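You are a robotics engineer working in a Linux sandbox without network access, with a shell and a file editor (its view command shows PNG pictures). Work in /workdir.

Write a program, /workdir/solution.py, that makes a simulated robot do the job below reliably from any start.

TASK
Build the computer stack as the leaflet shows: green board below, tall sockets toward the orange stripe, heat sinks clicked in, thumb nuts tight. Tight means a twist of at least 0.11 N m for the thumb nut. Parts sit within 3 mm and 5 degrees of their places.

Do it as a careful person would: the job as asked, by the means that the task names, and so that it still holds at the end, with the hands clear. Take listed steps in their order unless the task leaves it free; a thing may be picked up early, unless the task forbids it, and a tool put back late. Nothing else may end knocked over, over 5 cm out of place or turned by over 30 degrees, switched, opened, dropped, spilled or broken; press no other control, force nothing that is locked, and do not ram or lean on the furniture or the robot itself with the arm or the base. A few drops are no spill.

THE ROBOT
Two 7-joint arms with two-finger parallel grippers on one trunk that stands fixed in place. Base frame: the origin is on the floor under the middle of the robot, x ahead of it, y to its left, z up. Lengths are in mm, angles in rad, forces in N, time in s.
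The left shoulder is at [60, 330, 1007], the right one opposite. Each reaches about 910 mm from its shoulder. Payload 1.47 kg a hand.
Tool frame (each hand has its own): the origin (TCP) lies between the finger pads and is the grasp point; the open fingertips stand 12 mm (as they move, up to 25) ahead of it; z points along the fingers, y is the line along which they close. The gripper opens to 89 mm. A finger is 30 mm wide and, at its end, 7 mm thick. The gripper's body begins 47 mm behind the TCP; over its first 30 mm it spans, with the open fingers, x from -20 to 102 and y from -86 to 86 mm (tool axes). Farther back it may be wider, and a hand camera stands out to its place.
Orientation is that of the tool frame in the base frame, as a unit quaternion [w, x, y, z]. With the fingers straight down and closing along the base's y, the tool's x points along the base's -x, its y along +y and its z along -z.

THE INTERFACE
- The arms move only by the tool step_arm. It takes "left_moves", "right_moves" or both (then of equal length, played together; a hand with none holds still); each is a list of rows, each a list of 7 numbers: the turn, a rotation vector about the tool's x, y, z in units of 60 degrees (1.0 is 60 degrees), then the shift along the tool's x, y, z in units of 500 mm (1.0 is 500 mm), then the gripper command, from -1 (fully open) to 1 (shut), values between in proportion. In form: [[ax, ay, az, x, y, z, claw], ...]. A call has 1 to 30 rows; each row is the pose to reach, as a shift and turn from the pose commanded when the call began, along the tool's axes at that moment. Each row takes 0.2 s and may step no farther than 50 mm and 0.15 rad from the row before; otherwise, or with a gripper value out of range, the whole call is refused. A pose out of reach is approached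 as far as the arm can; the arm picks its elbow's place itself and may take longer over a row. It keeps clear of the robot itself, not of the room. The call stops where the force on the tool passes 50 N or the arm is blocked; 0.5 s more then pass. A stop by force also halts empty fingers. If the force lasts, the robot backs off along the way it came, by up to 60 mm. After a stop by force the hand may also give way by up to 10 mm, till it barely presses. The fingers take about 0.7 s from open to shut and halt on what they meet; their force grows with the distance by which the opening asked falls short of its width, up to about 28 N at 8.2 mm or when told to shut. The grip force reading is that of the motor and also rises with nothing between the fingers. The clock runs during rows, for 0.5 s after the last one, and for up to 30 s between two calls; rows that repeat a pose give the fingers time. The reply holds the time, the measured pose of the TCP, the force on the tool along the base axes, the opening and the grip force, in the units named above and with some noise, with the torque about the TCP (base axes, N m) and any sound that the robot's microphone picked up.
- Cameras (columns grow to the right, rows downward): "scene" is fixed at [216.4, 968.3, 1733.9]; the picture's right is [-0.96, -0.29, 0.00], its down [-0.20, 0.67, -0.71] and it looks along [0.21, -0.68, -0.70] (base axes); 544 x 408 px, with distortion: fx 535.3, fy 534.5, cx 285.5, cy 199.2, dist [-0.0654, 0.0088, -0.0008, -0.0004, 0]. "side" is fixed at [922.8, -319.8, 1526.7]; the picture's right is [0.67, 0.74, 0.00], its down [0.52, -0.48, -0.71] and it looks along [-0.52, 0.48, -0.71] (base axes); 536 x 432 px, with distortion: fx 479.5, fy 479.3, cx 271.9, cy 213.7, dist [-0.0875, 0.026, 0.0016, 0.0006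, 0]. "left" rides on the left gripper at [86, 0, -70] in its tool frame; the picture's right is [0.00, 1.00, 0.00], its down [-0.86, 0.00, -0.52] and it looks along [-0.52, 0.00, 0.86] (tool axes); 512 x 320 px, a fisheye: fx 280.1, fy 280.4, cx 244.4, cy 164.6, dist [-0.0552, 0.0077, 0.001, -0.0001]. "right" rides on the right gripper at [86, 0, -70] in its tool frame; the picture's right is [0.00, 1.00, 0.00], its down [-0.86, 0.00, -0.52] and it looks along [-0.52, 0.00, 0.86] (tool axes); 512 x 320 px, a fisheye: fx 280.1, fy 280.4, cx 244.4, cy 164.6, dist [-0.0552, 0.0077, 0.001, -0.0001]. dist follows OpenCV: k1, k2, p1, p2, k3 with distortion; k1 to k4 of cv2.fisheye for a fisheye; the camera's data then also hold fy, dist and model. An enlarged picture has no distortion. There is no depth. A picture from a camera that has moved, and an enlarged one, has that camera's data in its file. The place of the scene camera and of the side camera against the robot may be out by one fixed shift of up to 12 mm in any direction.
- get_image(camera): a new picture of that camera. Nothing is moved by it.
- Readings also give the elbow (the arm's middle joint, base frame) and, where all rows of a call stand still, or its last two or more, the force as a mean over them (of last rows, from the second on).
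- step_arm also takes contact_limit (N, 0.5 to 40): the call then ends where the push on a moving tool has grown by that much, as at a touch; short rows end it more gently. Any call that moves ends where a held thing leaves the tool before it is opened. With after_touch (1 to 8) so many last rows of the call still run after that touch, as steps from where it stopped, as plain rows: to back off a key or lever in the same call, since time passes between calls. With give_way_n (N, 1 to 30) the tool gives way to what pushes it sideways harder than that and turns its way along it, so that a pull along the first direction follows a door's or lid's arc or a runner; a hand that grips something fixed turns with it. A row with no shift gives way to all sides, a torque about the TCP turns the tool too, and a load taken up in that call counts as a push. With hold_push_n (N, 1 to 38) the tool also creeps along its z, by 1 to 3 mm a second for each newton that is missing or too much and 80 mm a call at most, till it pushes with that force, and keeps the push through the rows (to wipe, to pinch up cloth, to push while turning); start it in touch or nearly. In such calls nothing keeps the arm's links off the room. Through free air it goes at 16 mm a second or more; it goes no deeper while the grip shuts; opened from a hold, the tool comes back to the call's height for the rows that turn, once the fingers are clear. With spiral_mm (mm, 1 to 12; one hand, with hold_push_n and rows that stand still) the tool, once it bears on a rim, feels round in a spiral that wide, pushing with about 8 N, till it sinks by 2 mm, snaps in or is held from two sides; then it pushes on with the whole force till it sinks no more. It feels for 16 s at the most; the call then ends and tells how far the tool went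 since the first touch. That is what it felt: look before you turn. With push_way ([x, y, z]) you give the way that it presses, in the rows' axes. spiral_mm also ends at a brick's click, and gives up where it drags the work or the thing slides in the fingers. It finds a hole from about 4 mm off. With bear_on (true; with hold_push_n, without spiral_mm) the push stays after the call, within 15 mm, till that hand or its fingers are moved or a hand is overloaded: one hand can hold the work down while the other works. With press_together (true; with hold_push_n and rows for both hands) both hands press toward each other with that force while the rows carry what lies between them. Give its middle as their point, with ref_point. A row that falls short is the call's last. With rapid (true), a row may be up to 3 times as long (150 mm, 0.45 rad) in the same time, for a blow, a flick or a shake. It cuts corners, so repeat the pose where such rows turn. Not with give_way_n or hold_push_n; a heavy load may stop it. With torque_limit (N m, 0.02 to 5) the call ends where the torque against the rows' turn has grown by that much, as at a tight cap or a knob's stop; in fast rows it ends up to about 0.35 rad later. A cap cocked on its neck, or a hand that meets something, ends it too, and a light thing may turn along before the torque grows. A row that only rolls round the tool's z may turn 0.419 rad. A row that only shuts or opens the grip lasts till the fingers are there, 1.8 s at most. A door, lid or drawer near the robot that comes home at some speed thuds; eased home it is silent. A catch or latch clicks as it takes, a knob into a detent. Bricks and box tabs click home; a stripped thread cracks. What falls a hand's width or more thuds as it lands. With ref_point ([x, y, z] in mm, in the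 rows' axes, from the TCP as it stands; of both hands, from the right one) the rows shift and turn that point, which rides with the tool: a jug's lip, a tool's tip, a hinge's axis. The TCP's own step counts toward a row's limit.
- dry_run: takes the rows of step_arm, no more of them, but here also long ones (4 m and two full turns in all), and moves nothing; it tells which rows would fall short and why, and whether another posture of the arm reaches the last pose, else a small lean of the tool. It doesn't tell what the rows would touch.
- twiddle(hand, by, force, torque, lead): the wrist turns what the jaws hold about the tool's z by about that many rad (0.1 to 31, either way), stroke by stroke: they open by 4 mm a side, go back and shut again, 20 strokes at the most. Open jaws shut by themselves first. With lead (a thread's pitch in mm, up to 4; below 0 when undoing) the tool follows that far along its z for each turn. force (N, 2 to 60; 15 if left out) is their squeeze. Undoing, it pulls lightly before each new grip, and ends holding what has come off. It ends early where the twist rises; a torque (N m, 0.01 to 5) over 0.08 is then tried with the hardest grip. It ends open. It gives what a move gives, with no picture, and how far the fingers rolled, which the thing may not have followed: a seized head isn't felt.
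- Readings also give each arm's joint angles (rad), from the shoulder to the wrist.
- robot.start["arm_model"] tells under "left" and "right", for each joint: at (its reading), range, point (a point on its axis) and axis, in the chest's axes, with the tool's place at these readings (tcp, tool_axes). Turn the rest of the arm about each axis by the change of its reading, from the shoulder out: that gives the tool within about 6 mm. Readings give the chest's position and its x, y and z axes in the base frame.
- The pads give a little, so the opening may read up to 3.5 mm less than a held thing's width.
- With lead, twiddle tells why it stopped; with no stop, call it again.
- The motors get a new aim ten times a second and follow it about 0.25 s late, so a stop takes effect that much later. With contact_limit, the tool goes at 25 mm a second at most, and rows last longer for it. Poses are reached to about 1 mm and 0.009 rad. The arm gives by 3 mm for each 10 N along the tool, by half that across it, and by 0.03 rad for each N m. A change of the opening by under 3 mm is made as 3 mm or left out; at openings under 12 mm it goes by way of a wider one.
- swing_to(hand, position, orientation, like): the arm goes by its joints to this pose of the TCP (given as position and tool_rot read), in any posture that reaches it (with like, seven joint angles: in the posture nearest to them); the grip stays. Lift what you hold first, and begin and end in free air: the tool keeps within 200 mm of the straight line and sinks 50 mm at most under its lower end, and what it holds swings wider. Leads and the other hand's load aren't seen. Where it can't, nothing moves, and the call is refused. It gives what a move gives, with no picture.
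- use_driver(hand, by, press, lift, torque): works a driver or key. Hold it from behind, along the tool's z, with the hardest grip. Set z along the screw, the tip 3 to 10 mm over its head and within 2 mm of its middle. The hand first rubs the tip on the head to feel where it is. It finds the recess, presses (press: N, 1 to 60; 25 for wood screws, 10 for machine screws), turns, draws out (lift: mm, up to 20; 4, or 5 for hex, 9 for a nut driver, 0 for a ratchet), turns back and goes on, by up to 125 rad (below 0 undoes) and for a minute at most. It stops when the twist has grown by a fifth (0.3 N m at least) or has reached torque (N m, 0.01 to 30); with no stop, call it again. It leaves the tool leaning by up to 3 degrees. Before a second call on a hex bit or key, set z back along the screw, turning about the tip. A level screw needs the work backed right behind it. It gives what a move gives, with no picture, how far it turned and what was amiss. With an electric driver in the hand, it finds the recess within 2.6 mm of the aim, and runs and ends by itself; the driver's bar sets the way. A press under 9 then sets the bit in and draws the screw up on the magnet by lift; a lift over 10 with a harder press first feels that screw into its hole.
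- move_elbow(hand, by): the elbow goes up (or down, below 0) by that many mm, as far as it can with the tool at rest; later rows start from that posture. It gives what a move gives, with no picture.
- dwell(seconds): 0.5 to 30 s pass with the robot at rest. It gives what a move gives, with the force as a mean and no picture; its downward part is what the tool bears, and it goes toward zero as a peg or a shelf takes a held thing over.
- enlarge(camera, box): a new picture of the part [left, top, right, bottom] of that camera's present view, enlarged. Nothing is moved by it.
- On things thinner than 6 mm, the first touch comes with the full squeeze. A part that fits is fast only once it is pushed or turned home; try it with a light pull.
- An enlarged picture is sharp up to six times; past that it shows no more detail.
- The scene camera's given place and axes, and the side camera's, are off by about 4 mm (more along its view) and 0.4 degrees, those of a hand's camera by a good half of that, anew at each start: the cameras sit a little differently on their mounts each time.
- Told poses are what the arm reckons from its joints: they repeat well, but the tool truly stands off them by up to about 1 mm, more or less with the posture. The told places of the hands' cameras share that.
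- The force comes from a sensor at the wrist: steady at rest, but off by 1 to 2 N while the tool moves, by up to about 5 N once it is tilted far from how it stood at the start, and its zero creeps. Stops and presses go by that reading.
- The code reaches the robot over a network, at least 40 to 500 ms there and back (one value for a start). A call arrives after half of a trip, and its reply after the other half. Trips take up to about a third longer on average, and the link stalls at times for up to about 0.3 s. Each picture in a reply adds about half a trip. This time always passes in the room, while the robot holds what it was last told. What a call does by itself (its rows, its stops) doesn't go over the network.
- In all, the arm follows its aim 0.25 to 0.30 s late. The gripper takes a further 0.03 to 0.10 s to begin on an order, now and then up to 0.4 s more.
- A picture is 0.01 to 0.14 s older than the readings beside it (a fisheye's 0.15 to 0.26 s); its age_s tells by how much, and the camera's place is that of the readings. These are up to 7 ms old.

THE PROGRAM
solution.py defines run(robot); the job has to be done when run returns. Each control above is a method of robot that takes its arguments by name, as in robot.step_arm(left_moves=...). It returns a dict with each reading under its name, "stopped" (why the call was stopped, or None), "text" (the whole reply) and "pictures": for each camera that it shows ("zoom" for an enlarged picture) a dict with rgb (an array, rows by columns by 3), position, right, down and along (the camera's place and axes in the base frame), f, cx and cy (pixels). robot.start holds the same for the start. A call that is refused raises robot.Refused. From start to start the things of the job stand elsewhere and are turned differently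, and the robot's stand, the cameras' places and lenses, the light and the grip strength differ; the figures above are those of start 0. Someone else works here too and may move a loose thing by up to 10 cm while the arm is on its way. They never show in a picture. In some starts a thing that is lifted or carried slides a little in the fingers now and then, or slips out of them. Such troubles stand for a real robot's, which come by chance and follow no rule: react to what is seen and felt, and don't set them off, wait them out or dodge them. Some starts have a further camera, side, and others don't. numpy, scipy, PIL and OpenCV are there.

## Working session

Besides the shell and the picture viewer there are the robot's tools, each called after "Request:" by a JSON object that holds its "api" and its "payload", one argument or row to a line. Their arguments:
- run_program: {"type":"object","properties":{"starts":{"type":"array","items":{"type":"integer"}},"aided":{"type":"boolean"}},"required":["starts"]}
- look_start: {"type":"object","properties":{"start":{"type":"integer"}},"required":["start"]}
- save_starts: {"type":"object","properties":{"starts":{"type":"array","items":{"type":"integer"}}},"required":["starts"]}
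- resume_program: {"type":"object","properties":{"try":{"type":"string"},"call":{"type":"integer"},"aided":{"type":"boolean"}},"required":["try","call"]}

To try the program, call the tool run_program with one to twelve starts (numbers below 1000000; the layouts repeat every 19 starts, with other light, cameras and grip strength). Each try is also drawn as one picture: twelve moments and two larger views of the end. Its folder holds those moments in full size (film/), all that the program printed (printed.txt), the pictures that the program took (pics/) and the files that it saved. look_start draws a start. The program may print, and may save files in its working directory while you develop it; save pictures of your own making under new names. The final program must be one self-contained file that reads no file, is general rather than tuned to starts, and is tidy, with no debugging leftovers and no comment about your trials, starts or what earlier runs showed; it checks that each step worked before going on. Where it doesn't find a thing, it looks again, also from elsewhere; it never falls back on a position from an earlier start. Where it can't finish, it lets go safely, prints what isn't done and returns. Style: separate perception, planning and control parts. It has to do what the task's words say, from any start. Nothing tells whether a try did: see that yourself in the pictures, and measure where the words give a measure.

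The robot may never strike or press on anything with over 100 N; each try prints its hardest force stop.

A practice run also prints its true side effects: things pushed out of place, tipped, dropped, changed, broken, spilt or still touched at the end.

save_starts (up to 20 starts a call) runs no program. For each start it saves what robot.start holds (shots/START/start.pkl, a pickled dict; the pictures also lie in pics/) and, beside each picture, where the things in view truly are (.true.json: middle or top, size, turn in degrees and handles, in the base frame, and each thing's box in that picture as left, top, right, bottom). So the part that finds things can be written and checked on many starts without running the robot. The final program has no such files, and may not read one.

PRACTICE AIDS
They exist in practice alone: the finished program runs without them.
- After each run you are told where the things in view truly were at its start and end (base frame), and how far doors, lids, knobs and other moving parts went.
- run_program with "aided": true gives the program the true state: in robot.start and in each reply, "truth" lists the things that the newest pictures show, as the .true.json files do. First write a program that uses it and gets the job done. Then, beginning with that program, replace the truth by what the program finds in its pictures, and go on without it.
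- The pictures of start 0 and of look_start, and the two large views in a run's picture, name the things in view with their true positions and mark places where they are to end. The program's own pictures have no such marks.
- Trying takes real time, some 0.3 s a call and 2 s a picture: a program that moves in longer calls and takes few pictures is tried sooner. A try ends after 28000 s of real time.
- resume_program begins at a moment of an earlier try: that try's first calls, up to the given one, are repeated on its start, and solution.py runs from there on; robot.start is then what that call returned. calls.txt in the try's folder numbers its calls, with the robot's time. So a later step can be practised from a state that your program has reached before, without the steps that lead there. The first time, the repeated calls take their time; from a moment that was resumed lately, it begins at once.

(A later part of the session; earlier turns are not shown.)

Request:
{"api": "run_program", "payload": {
  "starts": [110,111,112,113,114,115,116,117,118]
}}

```text
start 110: the program ran to its end; ended at 1407 s after 534 calls; force stops 0; side effects: none; picture: runs/038_start110/film.png
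truly, at the start (base frame, mm): stack base middle [557.0, 140.0, 772.0], turned 145.0 degrees; green circuit board middle [433.0, 300.0, 765.0], turned -89.0 degrees; purple circuit board middle [533.0, 301.0, 765.0], turned -89.0 degrees; brass sleeve middle [388.0, -7.0, 763.0], turned -87.0 degrees; brass sleeve middle [432.0, -5.0, 763.0], turned -87.0 degrees; brass sleeve middle [476.0, -2.0, 763.0], turned -87.0 degrees; brass sleeve middle [520.0, 1.0, 763.0], turned -87.0 degrees; heat sink middle [611.0, 278.0, 748.0], turned 127.0 degrees; heat sink middle [328.0, 3.0, 748.0], turned 108.0 degrees; thumb nut middle [391.0, -53.0, 760.0], turned 93.0 degrees; thumb nut middle [435.0, -51.0, 760.0], turned 93.0 degrees; thumb nut middle [479.0, -48.0, 760.0], turned 93.0 degrees; thumb nut middle [523.0, -45.0, 760.0], turned 93.0 degrees; peg holder middle [456.0, -26.0, 748.0], turned -87.0 degrees; board rest middle [483.0, 301.0, 748.0], turned -89.0 degrees; folded orange t-shirt middle [445.0, 495.0, 771.0], turned -89.0 degrees
truly, at the end (base frame, mm): stack base middle [556.0, 140.0, 772.0], turned 145.0 degrees; green circuit board middle [556.0, 139.0, 770.0], turned 145.0 degrees; purple circuit board middle [556.0, 140.0, 801.0], turned 145.0 degrees; brass sleeve middle [510.0, 142.0, 779.0], turned -57.0 degrees; brass sleeve middle [602.0, 136.0, 779.0], turned -70.0 degrees; brass sleeve middle [538.0, 182.0, 779.0], turned -65.0 degrees; brass sleeve middle [574.0, 98.0, 778.0], turned -94.0 degrees; heat sink middle [557.0, 140.0, 805.0], turned 145.0 degrees; heat sink middle [556.0, 139.0, 773.0], turned 145.0 degrees; thumb nut middle [538.0, 182.0, 807.0], turned 147.0 degrees; thumb nut middle [574.0, 98.0, 807.0], turned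 20.0 degrees; thumb nut middle [510.0, 143.0, 807.0], turned 138.0 degrees; thumb nut middle [602.0, 137.0, 807.0], turned 86.0 degrees; folded orange t-shirt middle [445.0, 495.0, 771.0], turned -89.0 degrees; folded orange t-shirt middle [455.0, 500.0, 750.0], turned -91.0 degrees; board rest middle [483.0, 301.0, 748.0], turned -89.0 degrees

start 111: the program ran to its end; ended at 1343 s after 535 calls; force stops 0; side effects: none; picture: runs/038_start111/film.png
truly, at the start (base frame, mm): stack base middle [343.0, 111.0, 772.0], turned -90.0 degrees; green circuit board middle [313.0, 234.0, 765.0], turned -88.0 degrees; purple circuit board middle [413.0, 238.0, 765.0], turned -88.0 degrees; brass sleeve middle [372.0, -26.0, 763.0], turned -75.0 degrees; brass sleeve middle [414.0, -14.0, 763.0], turned -75.0 degrees; brass sleeve middle [457.0, -3.0, 763.0], turned -75.0 degrees; brass sleeve middle [500.0, 8.0, 763.0], turned -75.0 degrees; heat sink middle [523.0, 107.0, 748.0], turned -136.0 degrees; heat sink middle [603.0, -1.0, 748.0], turned 69.0 degrees; thumb nut middle [384.0, -70.0, 760.0], turned 105.0 degrees; thumb nut middle [426.0, -59.0, 760.0], turned 105.0 degrees; thumb nut middle [469.0, -48.0, 760.0], turned 105.0 degrees; thumb nut middle [511.0, -37.0, 760.0], turned 105.0 degrees; board rest middle [363.0, 236.0, 748.0], turned -88.0 degrees; peg holder middle [442.0, -31.0, 748.0], turned -75.0 degrees; stack leaflet middle [760.0, 103.0, 873.0], turned -84.0 degrees
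truly, at the end (base frame, mm): stack base middle [343.0, 112.0, 772.0], turned -91.0 degrees; green circuit board middle [344.0, 111.0, 770.0], turned -91.0 degrees; purple circuit board middle [343.0, 111.0, 801.0], turned -91.0 degrees; brass sleeve middle [318.0, 74.0, 779.0], turned -84.0 degrees; brass sleeve middle [321.0, 152.0, 778.0], turned -77.0 degrees; brass sleeve middle [368.0, 150.0, 779.0], turned -77.0 degrees; brass sleeve middle [367.0, 73.0, 779.0], turned -76.0 degrees; heat sink middle [344.0, 112.0, 773.0], turned 179.0 degrees; heat sink middle [343.0, 112.0, 805.0], turned 89.0 degrees; thumb nut middle [368.0, 151.0, 807.0], turned 109.0 degrees; thumb nut middle [318.0, 74.0, 807.0], turned 92.0 degrees; thumb nut middle [320.0, 152.0, 807.0], turned -34.0 degrees; thumb nut middle [366.0, 73.0, 807.0], turned 91.0 degrees; folded orange t-shirt middle [345.0, 445.0, 771.0], turned -89.0 degrees; folded orange t-shirt middle [355.0, 449.0, 750.0], turned -91.0 degrees; board rest middle [363.0, 236.0, 748.0], turned -88.0 degrees

start 112: the program ran to its end; ended at 1457 s after 621 calls; force stops 0; side effects: none; picture: runs/038_start112/film.png
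truly, at the start (base frame, mm): stack base middle [437.0, 42.0, 772.0], turned 74.0 degrees; green circuit board middle [366.0, 205.0, 765.0], turned -92.0 degrees; purple circuit board middle [466.0, 201.0, 765.0], turned -92.0 degrees; brass sleeve middle [421.0, -82.0, 763.0], turned -89.0 degrees; brass sleeve middle [465.0, -81.0, 763.0], turned -89.0 degrees; brass sleeve middle [509.0, -81.0, 763.0], turned -89.0 degrees; brass sleeve middle [553.0, -80.0, 763.0], turned -89.0 degrees; heat sink middle [614.0, -97.0, 748.0], turned -128.0 degrees; heat sink middle [600.0, -18.0, 748.0], turned -118.0 degrees; thumb nut middle [421.0, -128.0, 760.0], turned 91.0 degrees; thumb nut middle [465.0, -127.0, 760.0], turned 91.0 degrees; thumb nut middle [509.0, -127.0, 760.0], turned 91.0 degrees; thumb nut middle [553.0, -126.0, 760.0], turned 91.0 degrees; board rest middle [416.0, 204.0, 748.0], turned -92.0 degrees; peg holder middle [487.0, -104.0, 748.0], turned -89.0 degrees; folded orange t-shirt middle [445.0, 395.0, 771.0], turned -89.0 degrees
truly, at the end (base frame, mm): stack base middle [438.0, 39.0, 772.0], turned 72.0 degrees; green circuit board middle [438.0, 39.0, 770.0], turned 72.0 degrees; purple circuit board middle [438.0, 40.0, 801.0], turned 72.0 degrees; brass sleeve middle [427.0, 84.0, 779.0], turned -73.0 degrees; brass sleeve middle [448.0, -5.0, 779.0], turned -74.0 degrees; brass sleeve middle [473.0, 68.0, 779.0], turned -84.0 degrees; brass sleeve middle [402.0, 10.0, 779.0], turned -113.0 degrees; heat sink middle [438.0, 40.0, 805.0], turned -108.0 degrees; heat sink middle [438.0, 38.0, 773.0], turned 162.0 degrees; thumb nut middle [402.0, 10.0, 807.0], turned 78.0 degrees; thumb nut middle [427.0, 84.0, 807.0], turned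 125.0 degrees; thumb nut middle [448.0, -5.0, 807.0], turned 103.0 degrees; thumb nut middle [473.0, 69.0, 807.0], turned 123.0 degrees; folded orange t-shirt middle [445.0, 395.0, 771.0], turned -89.0 degrees; folded orange t-shirt middle [455.0, 400.0, 750.0], turned -91.0 degrees; orange t-shirt middle [427.0, 686.0, 766.0], its own corners (two of the hem, then the upper outer ends) [[410.0, 694.0, 741.0], [444.0, 636.0, 741.0], [466.0, 599.0, 745.0], [361.0, 759.0, 741.0]], the middle of its top edge [428.0, 571.0, 741.0], 24% lying open

start 113: the program ran to its end; ended at 1979 s after 930 calls; force stops 0; side effects: none; picture: runs/038_start113/film.png
truly, at the start (base frame, mm): stack base middle [575.0, 61.0, 772.0], turned 122.0 degrees; green circuit board middle [341.0, 165.0, 765.0], turned -84.0 degrees; purple circuit board middle [441.0, 176.0, 765.0], turned -84.0 degrees; brass sleeve middle [280.0, -86.0, 763.0], turned -97.0 degrees; brass sleeve middle [324.0, -92.0, 763.0], turned -97.0 degrees; brass sleeve middle [368.0, -97.0, 763.0], turned -97.0 degrees; brass sleeve middle [411.0, -102.0, 763.0], turned -97.0 degrees; heat sink middle [345.0, 32.0, 748.0], turned 113.0 degrees; heat sink middle [461.0, -13.0, 748.0], turned -122.0 degrees; thumb nut middle [275.0, -132.0, 760.0], turned 83.0 degrees; thumb nut middle [319.0, -137.0, 760.0], turned 83.0 degrees; thumb nut middle [362.0, -142.0, 760.0], turned 83.0 degrees; thumb nut middle [406.0, -147.0, 760.0], turned 83.0 degrees; board rest middle [391.0, 171.0, 748.0], turned -84.0 degrees; peg holder middle [343.0, -117.0, 748.0], turned -97.0 degrees; folded orange t-shirt middle [395.0, 395.0, 771.0], turned -89.0 degrees
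truly, at the end (base frame, mm): stack base middle [575.0, 61.0, 772.0], turned 121.0 degrees; green circuit board middle [576.0, 61.0, 770.0], turned 121.0 degrees; purple circuit board middle [576.0, 61.0, 801.0], turned 121.0 degrees; brass sleeve middle [575.0, 16.0, 779.0], turned -50.0 degrees; brass sleeve middle [534.0, 82.0, 778.0], turned -65.0 degrees; brass sleeve middle [616.0, 40.0, 779.0], turned -51.0 degrees; brass sleeve middle [576.0, 107.0, 779.0], turned -65.0 degrees; heat sink middle [576.0, 61.0, 773.0], turned 122.0 degrees; heat sink middle [576.0, 61.0, 805.0], turned -149.0 degrees; thumb nut middle [616.0, 40.0, 807.0], turned 102.0 degrees; thumb nut middle [576.0, 107.0, 807.0], turned 82.0 degrees; thumb nut middle [575.0, 15.0, 807.0], turned 84.0 degrees; thumb nut middle [535.0, 82.0, 807.0], turned -160.0 degrees; folded orange t-shirt middle [395.0, 395.0, 771.0], turned -89.0 degrees; folded orange t-shirt middle [405.0, 400.0, 750.0], turned -91.0 degrees; orange t-shirt middle [377.0, 686.0, 766.0], its own corners (two of the hem, then the upper outer ends) [[360.0, 694.0, 741.0], [394.0, 636.0, 741.0], [416.0, 599.0, 745.0], [311.0, 759.0, 741.0]], the middle of its top edge [378.0, 571.0, 741.0], 24% lying open
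upper heat sink: the heat sink is not where it was
thumb nut 3: stopped in row 3 (left hand): the held thing left the tool; the commanded pose is now the measured one
thumb nut 3: the thumb nut is not where it was
thumb nut 4: stopped in row 15 (left hand): the held thing left the tool; the commanded pose is now the measured one

start 114: the program ran to its end; ended at 1346 s after 583 calls; force stops 0; side effects: none; picture: runs/038_start114/film.png
truly, at the start (base frame, mm): stack base middle [432.0, 106.0, 772.0], turned 138.0 degrees; green circuit board middle [387.0, 251.0, 765.0], turned -92.0 degrees; purple circuit board middle [487.0, 248.0, 765.0], turned -92.0 degrees; brass sleeve middle [304.0, -46.0, 763.0], turned -80.0 degrees; brass sleeve middle [347.0, -38.0, 763.0], turned -80.0 degrees; brass sleeve middle [390.0, -31.0, 763.0], turned -80.0 degrees; brass sleeve middle [434.0, -23.0, 763.0], turned -80.0 degrees; heat sink middle [512.0, -11.0, 748.0], turned 131.0 degrees; heat sink middle [638.0, 115.0, 748.0], turned -76.0 degrees; thumb nut middle [311.0, -91.0, 760.0], turned 100.0 degrees; thumb nut middle [355.0, -84.0, 760.0], turned 100.0 degrees; thumb nut middle [398.0, -76.0, 760.0], turned 100.0 degrees; thumb nut middle [442.0, -69.0, 760.0], turned 100.0 degrees; board rest middle [437.0, 250.0, 748.0], turned -92.0 degrees; peg holder middle [373.0, -57.0, 748.0], turned -80.0 degrees; folded orange t-shirt middle [395.0, 445.0, 771.0], turned -89.0 degrees
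truly, at the end (base frame, mm): stack base middle [432.0, 108.0, 772.0], turned 138.0 degrees; green circuit board middle [433.0, 107.0, 770.0], turned 138.0 degrees; purple circuit board middle [432.0, 107.0, 801.0], turned 138.0 degrees; brass sleeve middle [387.0, 116.0, 779.0], turned -63.0 degrees; brass sleeve middle [445.0, 63.0, 779.0], turned -64.0 degrees; brass sleeve middle [477.0, 99.0, 779.0], turned -63.0 degrees; brass sleeve middle [420.0, 151.0, 779.0], turned -64.0 degrees; heat sink middle [433.0, 107.0, 773.0], turned 138.0 degrees; heat sink middle [433.0, 107.0, 805.0], turned -42.0 degrees; thumb nut middle [445.0, 64.0, 807.0], turned 123.0 degrees; thumb nut middle [420.0, 152.0, 807.0], turned 110.0 degrees; thumb nut middle [477.0, 99.0, 807.0], turned 85.0 degrees; thumb nut middle [387.0, 116.0, 807.0], turned 142.0 degrees; folded orange t-shirt middle [395.0, 445.0, 771.0], turned -89.0 degrees; folded orange t-shirt middle [405.0, 450.0, 750.0], turned -91.0 degrees; board rest middle [437.0, 250.0, 748.0], turned -92.0 degrees
sleeve 1: stopped in row 5 (left hand): the held thing left the tool; the commanded pose is now the measured one

start 115: the program ran to its end; ended at 1426 s after 578 calls; force stops 0; side effects: none; picture: runs/038_start115/film.png
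truly, at the start (base frame, mm): stack base middle [538.0, 2.0, 772.0], turned -122.0 degrees; green circuit board middle [388.0, 172.0, 765.0], turned -89.0 degrees; purple circuit board middle [488.0, 174.0, 765.0], turned -89.0 degrees; brass sleeve middle [442.0, -144.0, 763.0], turned -93.0 degrees; brass sleeve middle [486.0, -147.0, 763.0], turned -93.0 degrees; brass sleeve middle [530.0, -149.0, 763.0], turned -93.0 degrees; brass sleeve middle [574.0, -152.0, 763.0], turned -93.0 degrees; heat sink middle [403.0, 19.0, 748.0], turned 163.0 degrees; heat sink middle [632.0, -146.0, 748.0], turned -18.0 degrees; thumb nut middle [439.0, -190.0, 760.0], turned 87.0 degrees; thumb nut middle [483.0, -193.0, 760.0], turned 87.0 degrees; thumb nut middle [527.0, -195.0, 760.0], turned 87.0 degrees; thumb nut middle [571.0, -198.0, 760.0], turned 87.0 degrees; board rest middle [438.0, 174.0, 748.0], turned -89.0 degrees; peg holder middle [507.0, -171.0, 748.0], turned -93.0 degrees; folded orange t-shirt middle [445.0, 345.0, 771.0], turned -89.0 degrees
truly, at the end (base frame, mm): stack base middle [538.0, 2.0, 772.0], turned -122.0 degrees; green circuit board middle [539.0, 2.0, 770.0], turned -122.0 degrees; purple circuit board middle [539.0, 2.0, 801.0], turned -122.0 degrees; brass sleeve middle [537.0, -43.0, 779.0], turned -66.0 degrees; brass sleeve middle [580.0, 22.0, 779.0], turned -63.0 degrees; brass sleeve middle [539.0, 48.0, 779.0], turned -65.0 degrees; brass sleeve middle [497.0, -18.0, 779.0], turned -93.0 degrees; heat sink middle [539.0, 2.0, 773.0], turned 148.0 degrees; heat sink middle [539.0, 3.0, 805.0], turned -122.0 degrees; thumb nut middle [538.0, 48.0, 807.0], turned 31.0 degrees; thumb nut middle [537.0, -44.0, 807.0],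 turned 100.0 degrees; thumb nut middle [497.0, -18.0, 807.0], turned 99.0 degrees; thumb nut middle [579.0, 22.0, 807.0], turned 88.0 degrees; folded orange t-shirt middle [445.0, 345.0, 771.0], turned -89.0 degrees; folded orange t-shirt middle [455.0, 350.0, 750.0], turned -91.0 degrees; orange t-shirt middle [427.0, 636.0, 766.0], its own corners (two of the hem, then the upper outer ends) [[410.0, 644.0, 741.0], [444.0, 586.0, 741.0], [466.0, 549.0, 745.0], [361.0, 709.0, 741.0]], the middle of its top edge [428.0, 521.0, 741.0], 24% lying open

start 116: the program ran to its end; ended at 1511 s after 528 calls; force stops 0; side effects: none; picture: runs/038_start116/film.png
truly, at the start (base frame, mm): stack base middle [456.0, 59.0, 772.0], turned -21.0 degrees; green circuit board middle [329.0, 207.0, 765.0], turned -88.0 degrees; purple circuit board middle [429.0, 210.0, 765.0], turned -88.0 degrees; brass sleeve middle [284.0, -91.0, 763.0], turned -91.0 degrees; brass sleeve middle [328.0, -92.0, 763.0], turned -91.0 degrees; brass sleeve middle [372.0, -93.0, 763.0], turned -91.0 degrees; brass sleeve middle [416.0, -94.0, 763.0], turned -91.0 degrees; heat sink middle [526.0, -97.0, 748.0], turned -88.0 degrees; heat sink middle [525.0, -147.0, 748.0], turned -136.0 degrees; thumb nut middle [283.0, -137.0, 760.0], turned 89.0 degrees; thumb nut middle [327.0, -138.0, 760.0], turned 89.0 degrees; thumb nut middle [371.0, -139.0, 760.0], turned 89.0 degrees; thumb nut middle [415.0, -140.0, 760.0], turned 89.0 degrees; board rest middle [379.0, 209.0, 748.0], turned -88.0 degrees; peg holder middle [350.0, -116.0, 748.0], turned -91.0 degrees; folded orange t-shirt middle [345.0, 395.0, 771.0], turned -89.0 degrees
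truly, at the end (base frame, mm): stack base middle [455.0, 58.0, 772.0], turned -22.0 degrees; green circuit board middle [456.0, 59.0, 770.0], turned -22.0 degrees; purple circuit board middle [456.0, 58.0, 801.0], turned -22.0 degrees; brass sleeve middle [500.0, 66.0, 779.0], turned -41.0 degrees; brass sleeve middle [428.0, 96.0, 779.0], turned -42.0 degrees; brass sleeve middle [410.0, 51.0, 779.0], turned -73.0 degrees; brass sleeve middle [482.0, 22.0, 779.0], turned -75.0 degrees; heat sink middle [456.0, 59.0, 773.0], turned -22.0 degrees; heat sink middle [455.0, 58.0, 805.0], turned -112.0 degrees; thumb nut middle [428.0, 95.0, 807.0], turned 97.0 degrees; thumb nut middle [482.0, 21.0, 807.0], turned 117.0 degrees; thumb nut middle [410.0, 51.0, 807.0], turned 18.0 degrees; thumb nut middle [500.0, 66.0, 807.0], turned 77.0 degrees; folded orange t-shirt middle [345.0, 395.0, 771.0], turned -89.0 degrees; folded orange t-shirt middle [355.0, 399.0, 750.0], turned -91.0 degrees; orange t-shirt middle [327.0, 686.0, 766.0], its own corners (two of the hem, then the upper outer ends) [[310.0, 694.0, 741.0], [344.0, 636.0, 741.0], [366.0, 599.0, 745.0], [261.0, 759.0, 741.0]], the middle of its top edge [328.0, 571.0, 741.0], 24% lying open

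start 117: the program ran to its end; ended at 1526 s after 678 calls; force stops 0; side effects: none; picture: runs/038_start117/film.png
truly, at the start (base frame, mm): stack base middle [435.0, 145.0, 772.0], turned -86.0 degrees; green circuit board middle [351.0, 273.0, 765.0], turned -83.0 degrees; purple circuit board middle [450.0, 285.0, 765.0], turned -83.0 degrees; brass sleeve middle [445.0, 0.0, 763.0], turned -84.0 degrees; brass sleeve middle [489.0, 5.0, 763.0], turned -84.0 degrees; brass sleeve middle [533.0, 9.0, 763.0], turned -84.0 degrees; brass sleeve middle [577.0, 14.0, 763.0], turned -84.0 degrees; heat sink middle [337.0, 63.0, 748.0], turned 131.0 degrees; heat sink middle [547.0, 90.0, 748.0], turned 127.0 degrees; thumb nut middle [450.0, -46.0, 760.0], turned 96.0 degrees; thumb nut middle [494.0, -41.0, 760.0], turned 96.0 degrees; thumb nut middle [538.0, -36.0, 760.0], turned 96.0 degrees; thumb nut middle [582.0, -31.0, 760.0], turned 96.0 degrees; board rest middle [400.0, 280.0, 748.0], turned -83.0 degrees; peg holder middle [513.0, -16.0, 748.0], turned -84.0 degrees; folded orange t-shirt middle [445.0, 495.0, 771.0], turned -89.0 degrees
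truly, at the end (base frame, mm): stack base middle [435.0, 145.0, 772.0], turned -87.0 degrees; green circuit board middle [436.0, 144.0, 770.0], turned -87.0 degrees; purple circuit board middle [435.0, 144.0, 801.0], turned -87.0 degrees; brass sleeve middle [413.0, 105.0, 779.0], turned 147.0 degrees; brass sleeve middle [409.0, 182.0, 779.0], turned -82.0 degrees; brass sleeve middle [457.0, 185.0, 779.0], turned -82.0 degrees; brass sleeve middle [461.0, 108.0, 779.0], turned -81.0 degrees; heat sink middle [436.0, 144.0, 773.0], turned 93.0 degrees; heat sink middle [435.0, 145.0, 805.0], turned 93.0 degrees; thumb nut middle [457.0, 185.0, 807.0], turned 70.0 degrees; thumb nut middle [413.0, 105.0, 807.0], turned 93.0 degrees; thumb nut middle [409.0, 183.0, 807.0], turned 38.0 degrees; thumb nut middle [461.0, 107.0, 807.0], turned 82.0 degrees; folded orange t-shirt middle [445.0, 495.0, 771.0], turned -89.0 degrees; folded orange t-shirt middle [455.0, 500.0, 750.0], turned -91.0 degrees; board rest middle [400.0, 280.0, 748.0], turned -83.0 degrees
sleeve 4: stopped in row 3 (left hand): the held thing left the tool; the commanded pose is now the measured one

start 118: the program ran to its end; ended at 1536 s after 575 calls; force stops 0; side effects: none; picture: runs/038_start118/film.png
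truly, at the start (base frame, mm): stack base middle [601.0, -10.0, 772.0], turned 128.0 degrees; green circuit board middle [646.0, 163.0, 765.0], turned -141.0 degrees; purple circuit board middle [709.0, 85.0, 765.0], turned -141.0 degrees; brass sleeve middle [387.0, 2.0, 763.0], turned -135.0 degrees; brass sleeve middle [418.0, -29.0, 763.0], turned -135.0 degrees; brass sleeve middle [449.0, -60.0, 763.0], turned -135.0 degrees; brass sleeve middle [481.0, -91.0, 763.0], turned -135.0 degrees; heat sink middle [756.0, 28.0, 748.0], turned 51.0 degrees; heat sink middle [653.0, -108.0, 748.0], turned 164.0 degrees; thumb nut middle [355.0, -30.0, 760.0], turned 45.0 degrees; thumb nut middle [386.0, -62.0, 760.0], turned 45.0 degrees; thumb nut middle [417.0, -93.0, 760.0], turned 45.0 degrees; thumb nut middle [448.0, -124.0, 760.0], turned 45.0 degrees; peg holder middle [418.0, -61.0, 748.0], turned -135.0 degrees; board rest middle [678.0, 124.0, 748.0], turned -141.0 degrees; folded orange t-shirt middle [771.0, 283.0, 771.0], turned -134.0 degrees
truly, at the end (base frame, mm): stack base middle [602.0, -9.0, 772.0], turned 129.0 degrees; green circuit board middle [603.0, -9.0, 770.0], turned 129.0 degrees; purple circuit board middle [603.0, -9.0, 801.0], turned 129.0 degrees; brass sleeve middle [609.0, -54.0, 779.0], turned -162.0 degrees; brass sleeve middle [596.0, 36.0, 779.0], turned -119.0 degrees; brass sleeve middle [646.0, -24.0, 778.0], turned -121.0 degrees; brass sleeve middle [559.0, 6.0, 779.0], turned -116.0 degrees; heat sink middle [603.0, -10.0, 805.0], turned 39.0 degrees; heat sink middle [603.0, -9.0, 773.0], turned 129.0 degrees; thumb nut middle [559.0, 6.0, 807.0], turned 9.0 degrees; thumb nut middle [608.0, -55.0, 807.0],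 turned 28.0 degrees; thumb nut middle [596.0, 36.0, 807.0], turned 44.0 degrees; thumb nut middle [646.0, -24.0, 807.0], turned -12.0 degrees
thumb nut 2: it turns too hard, or the strokes slip, at about 0.14 N m
```

```bash
cd /workdir && cmp solution.py snap/final_037.py && echo identical && python3 -m py_compile solution.py && echo compiles && wc -l solution.py && grep -nE "open\(|pickle|truth|np\.load|imread|imwrite" solution.py | head
```

```text
identical
compiles
2353 solution.py
```

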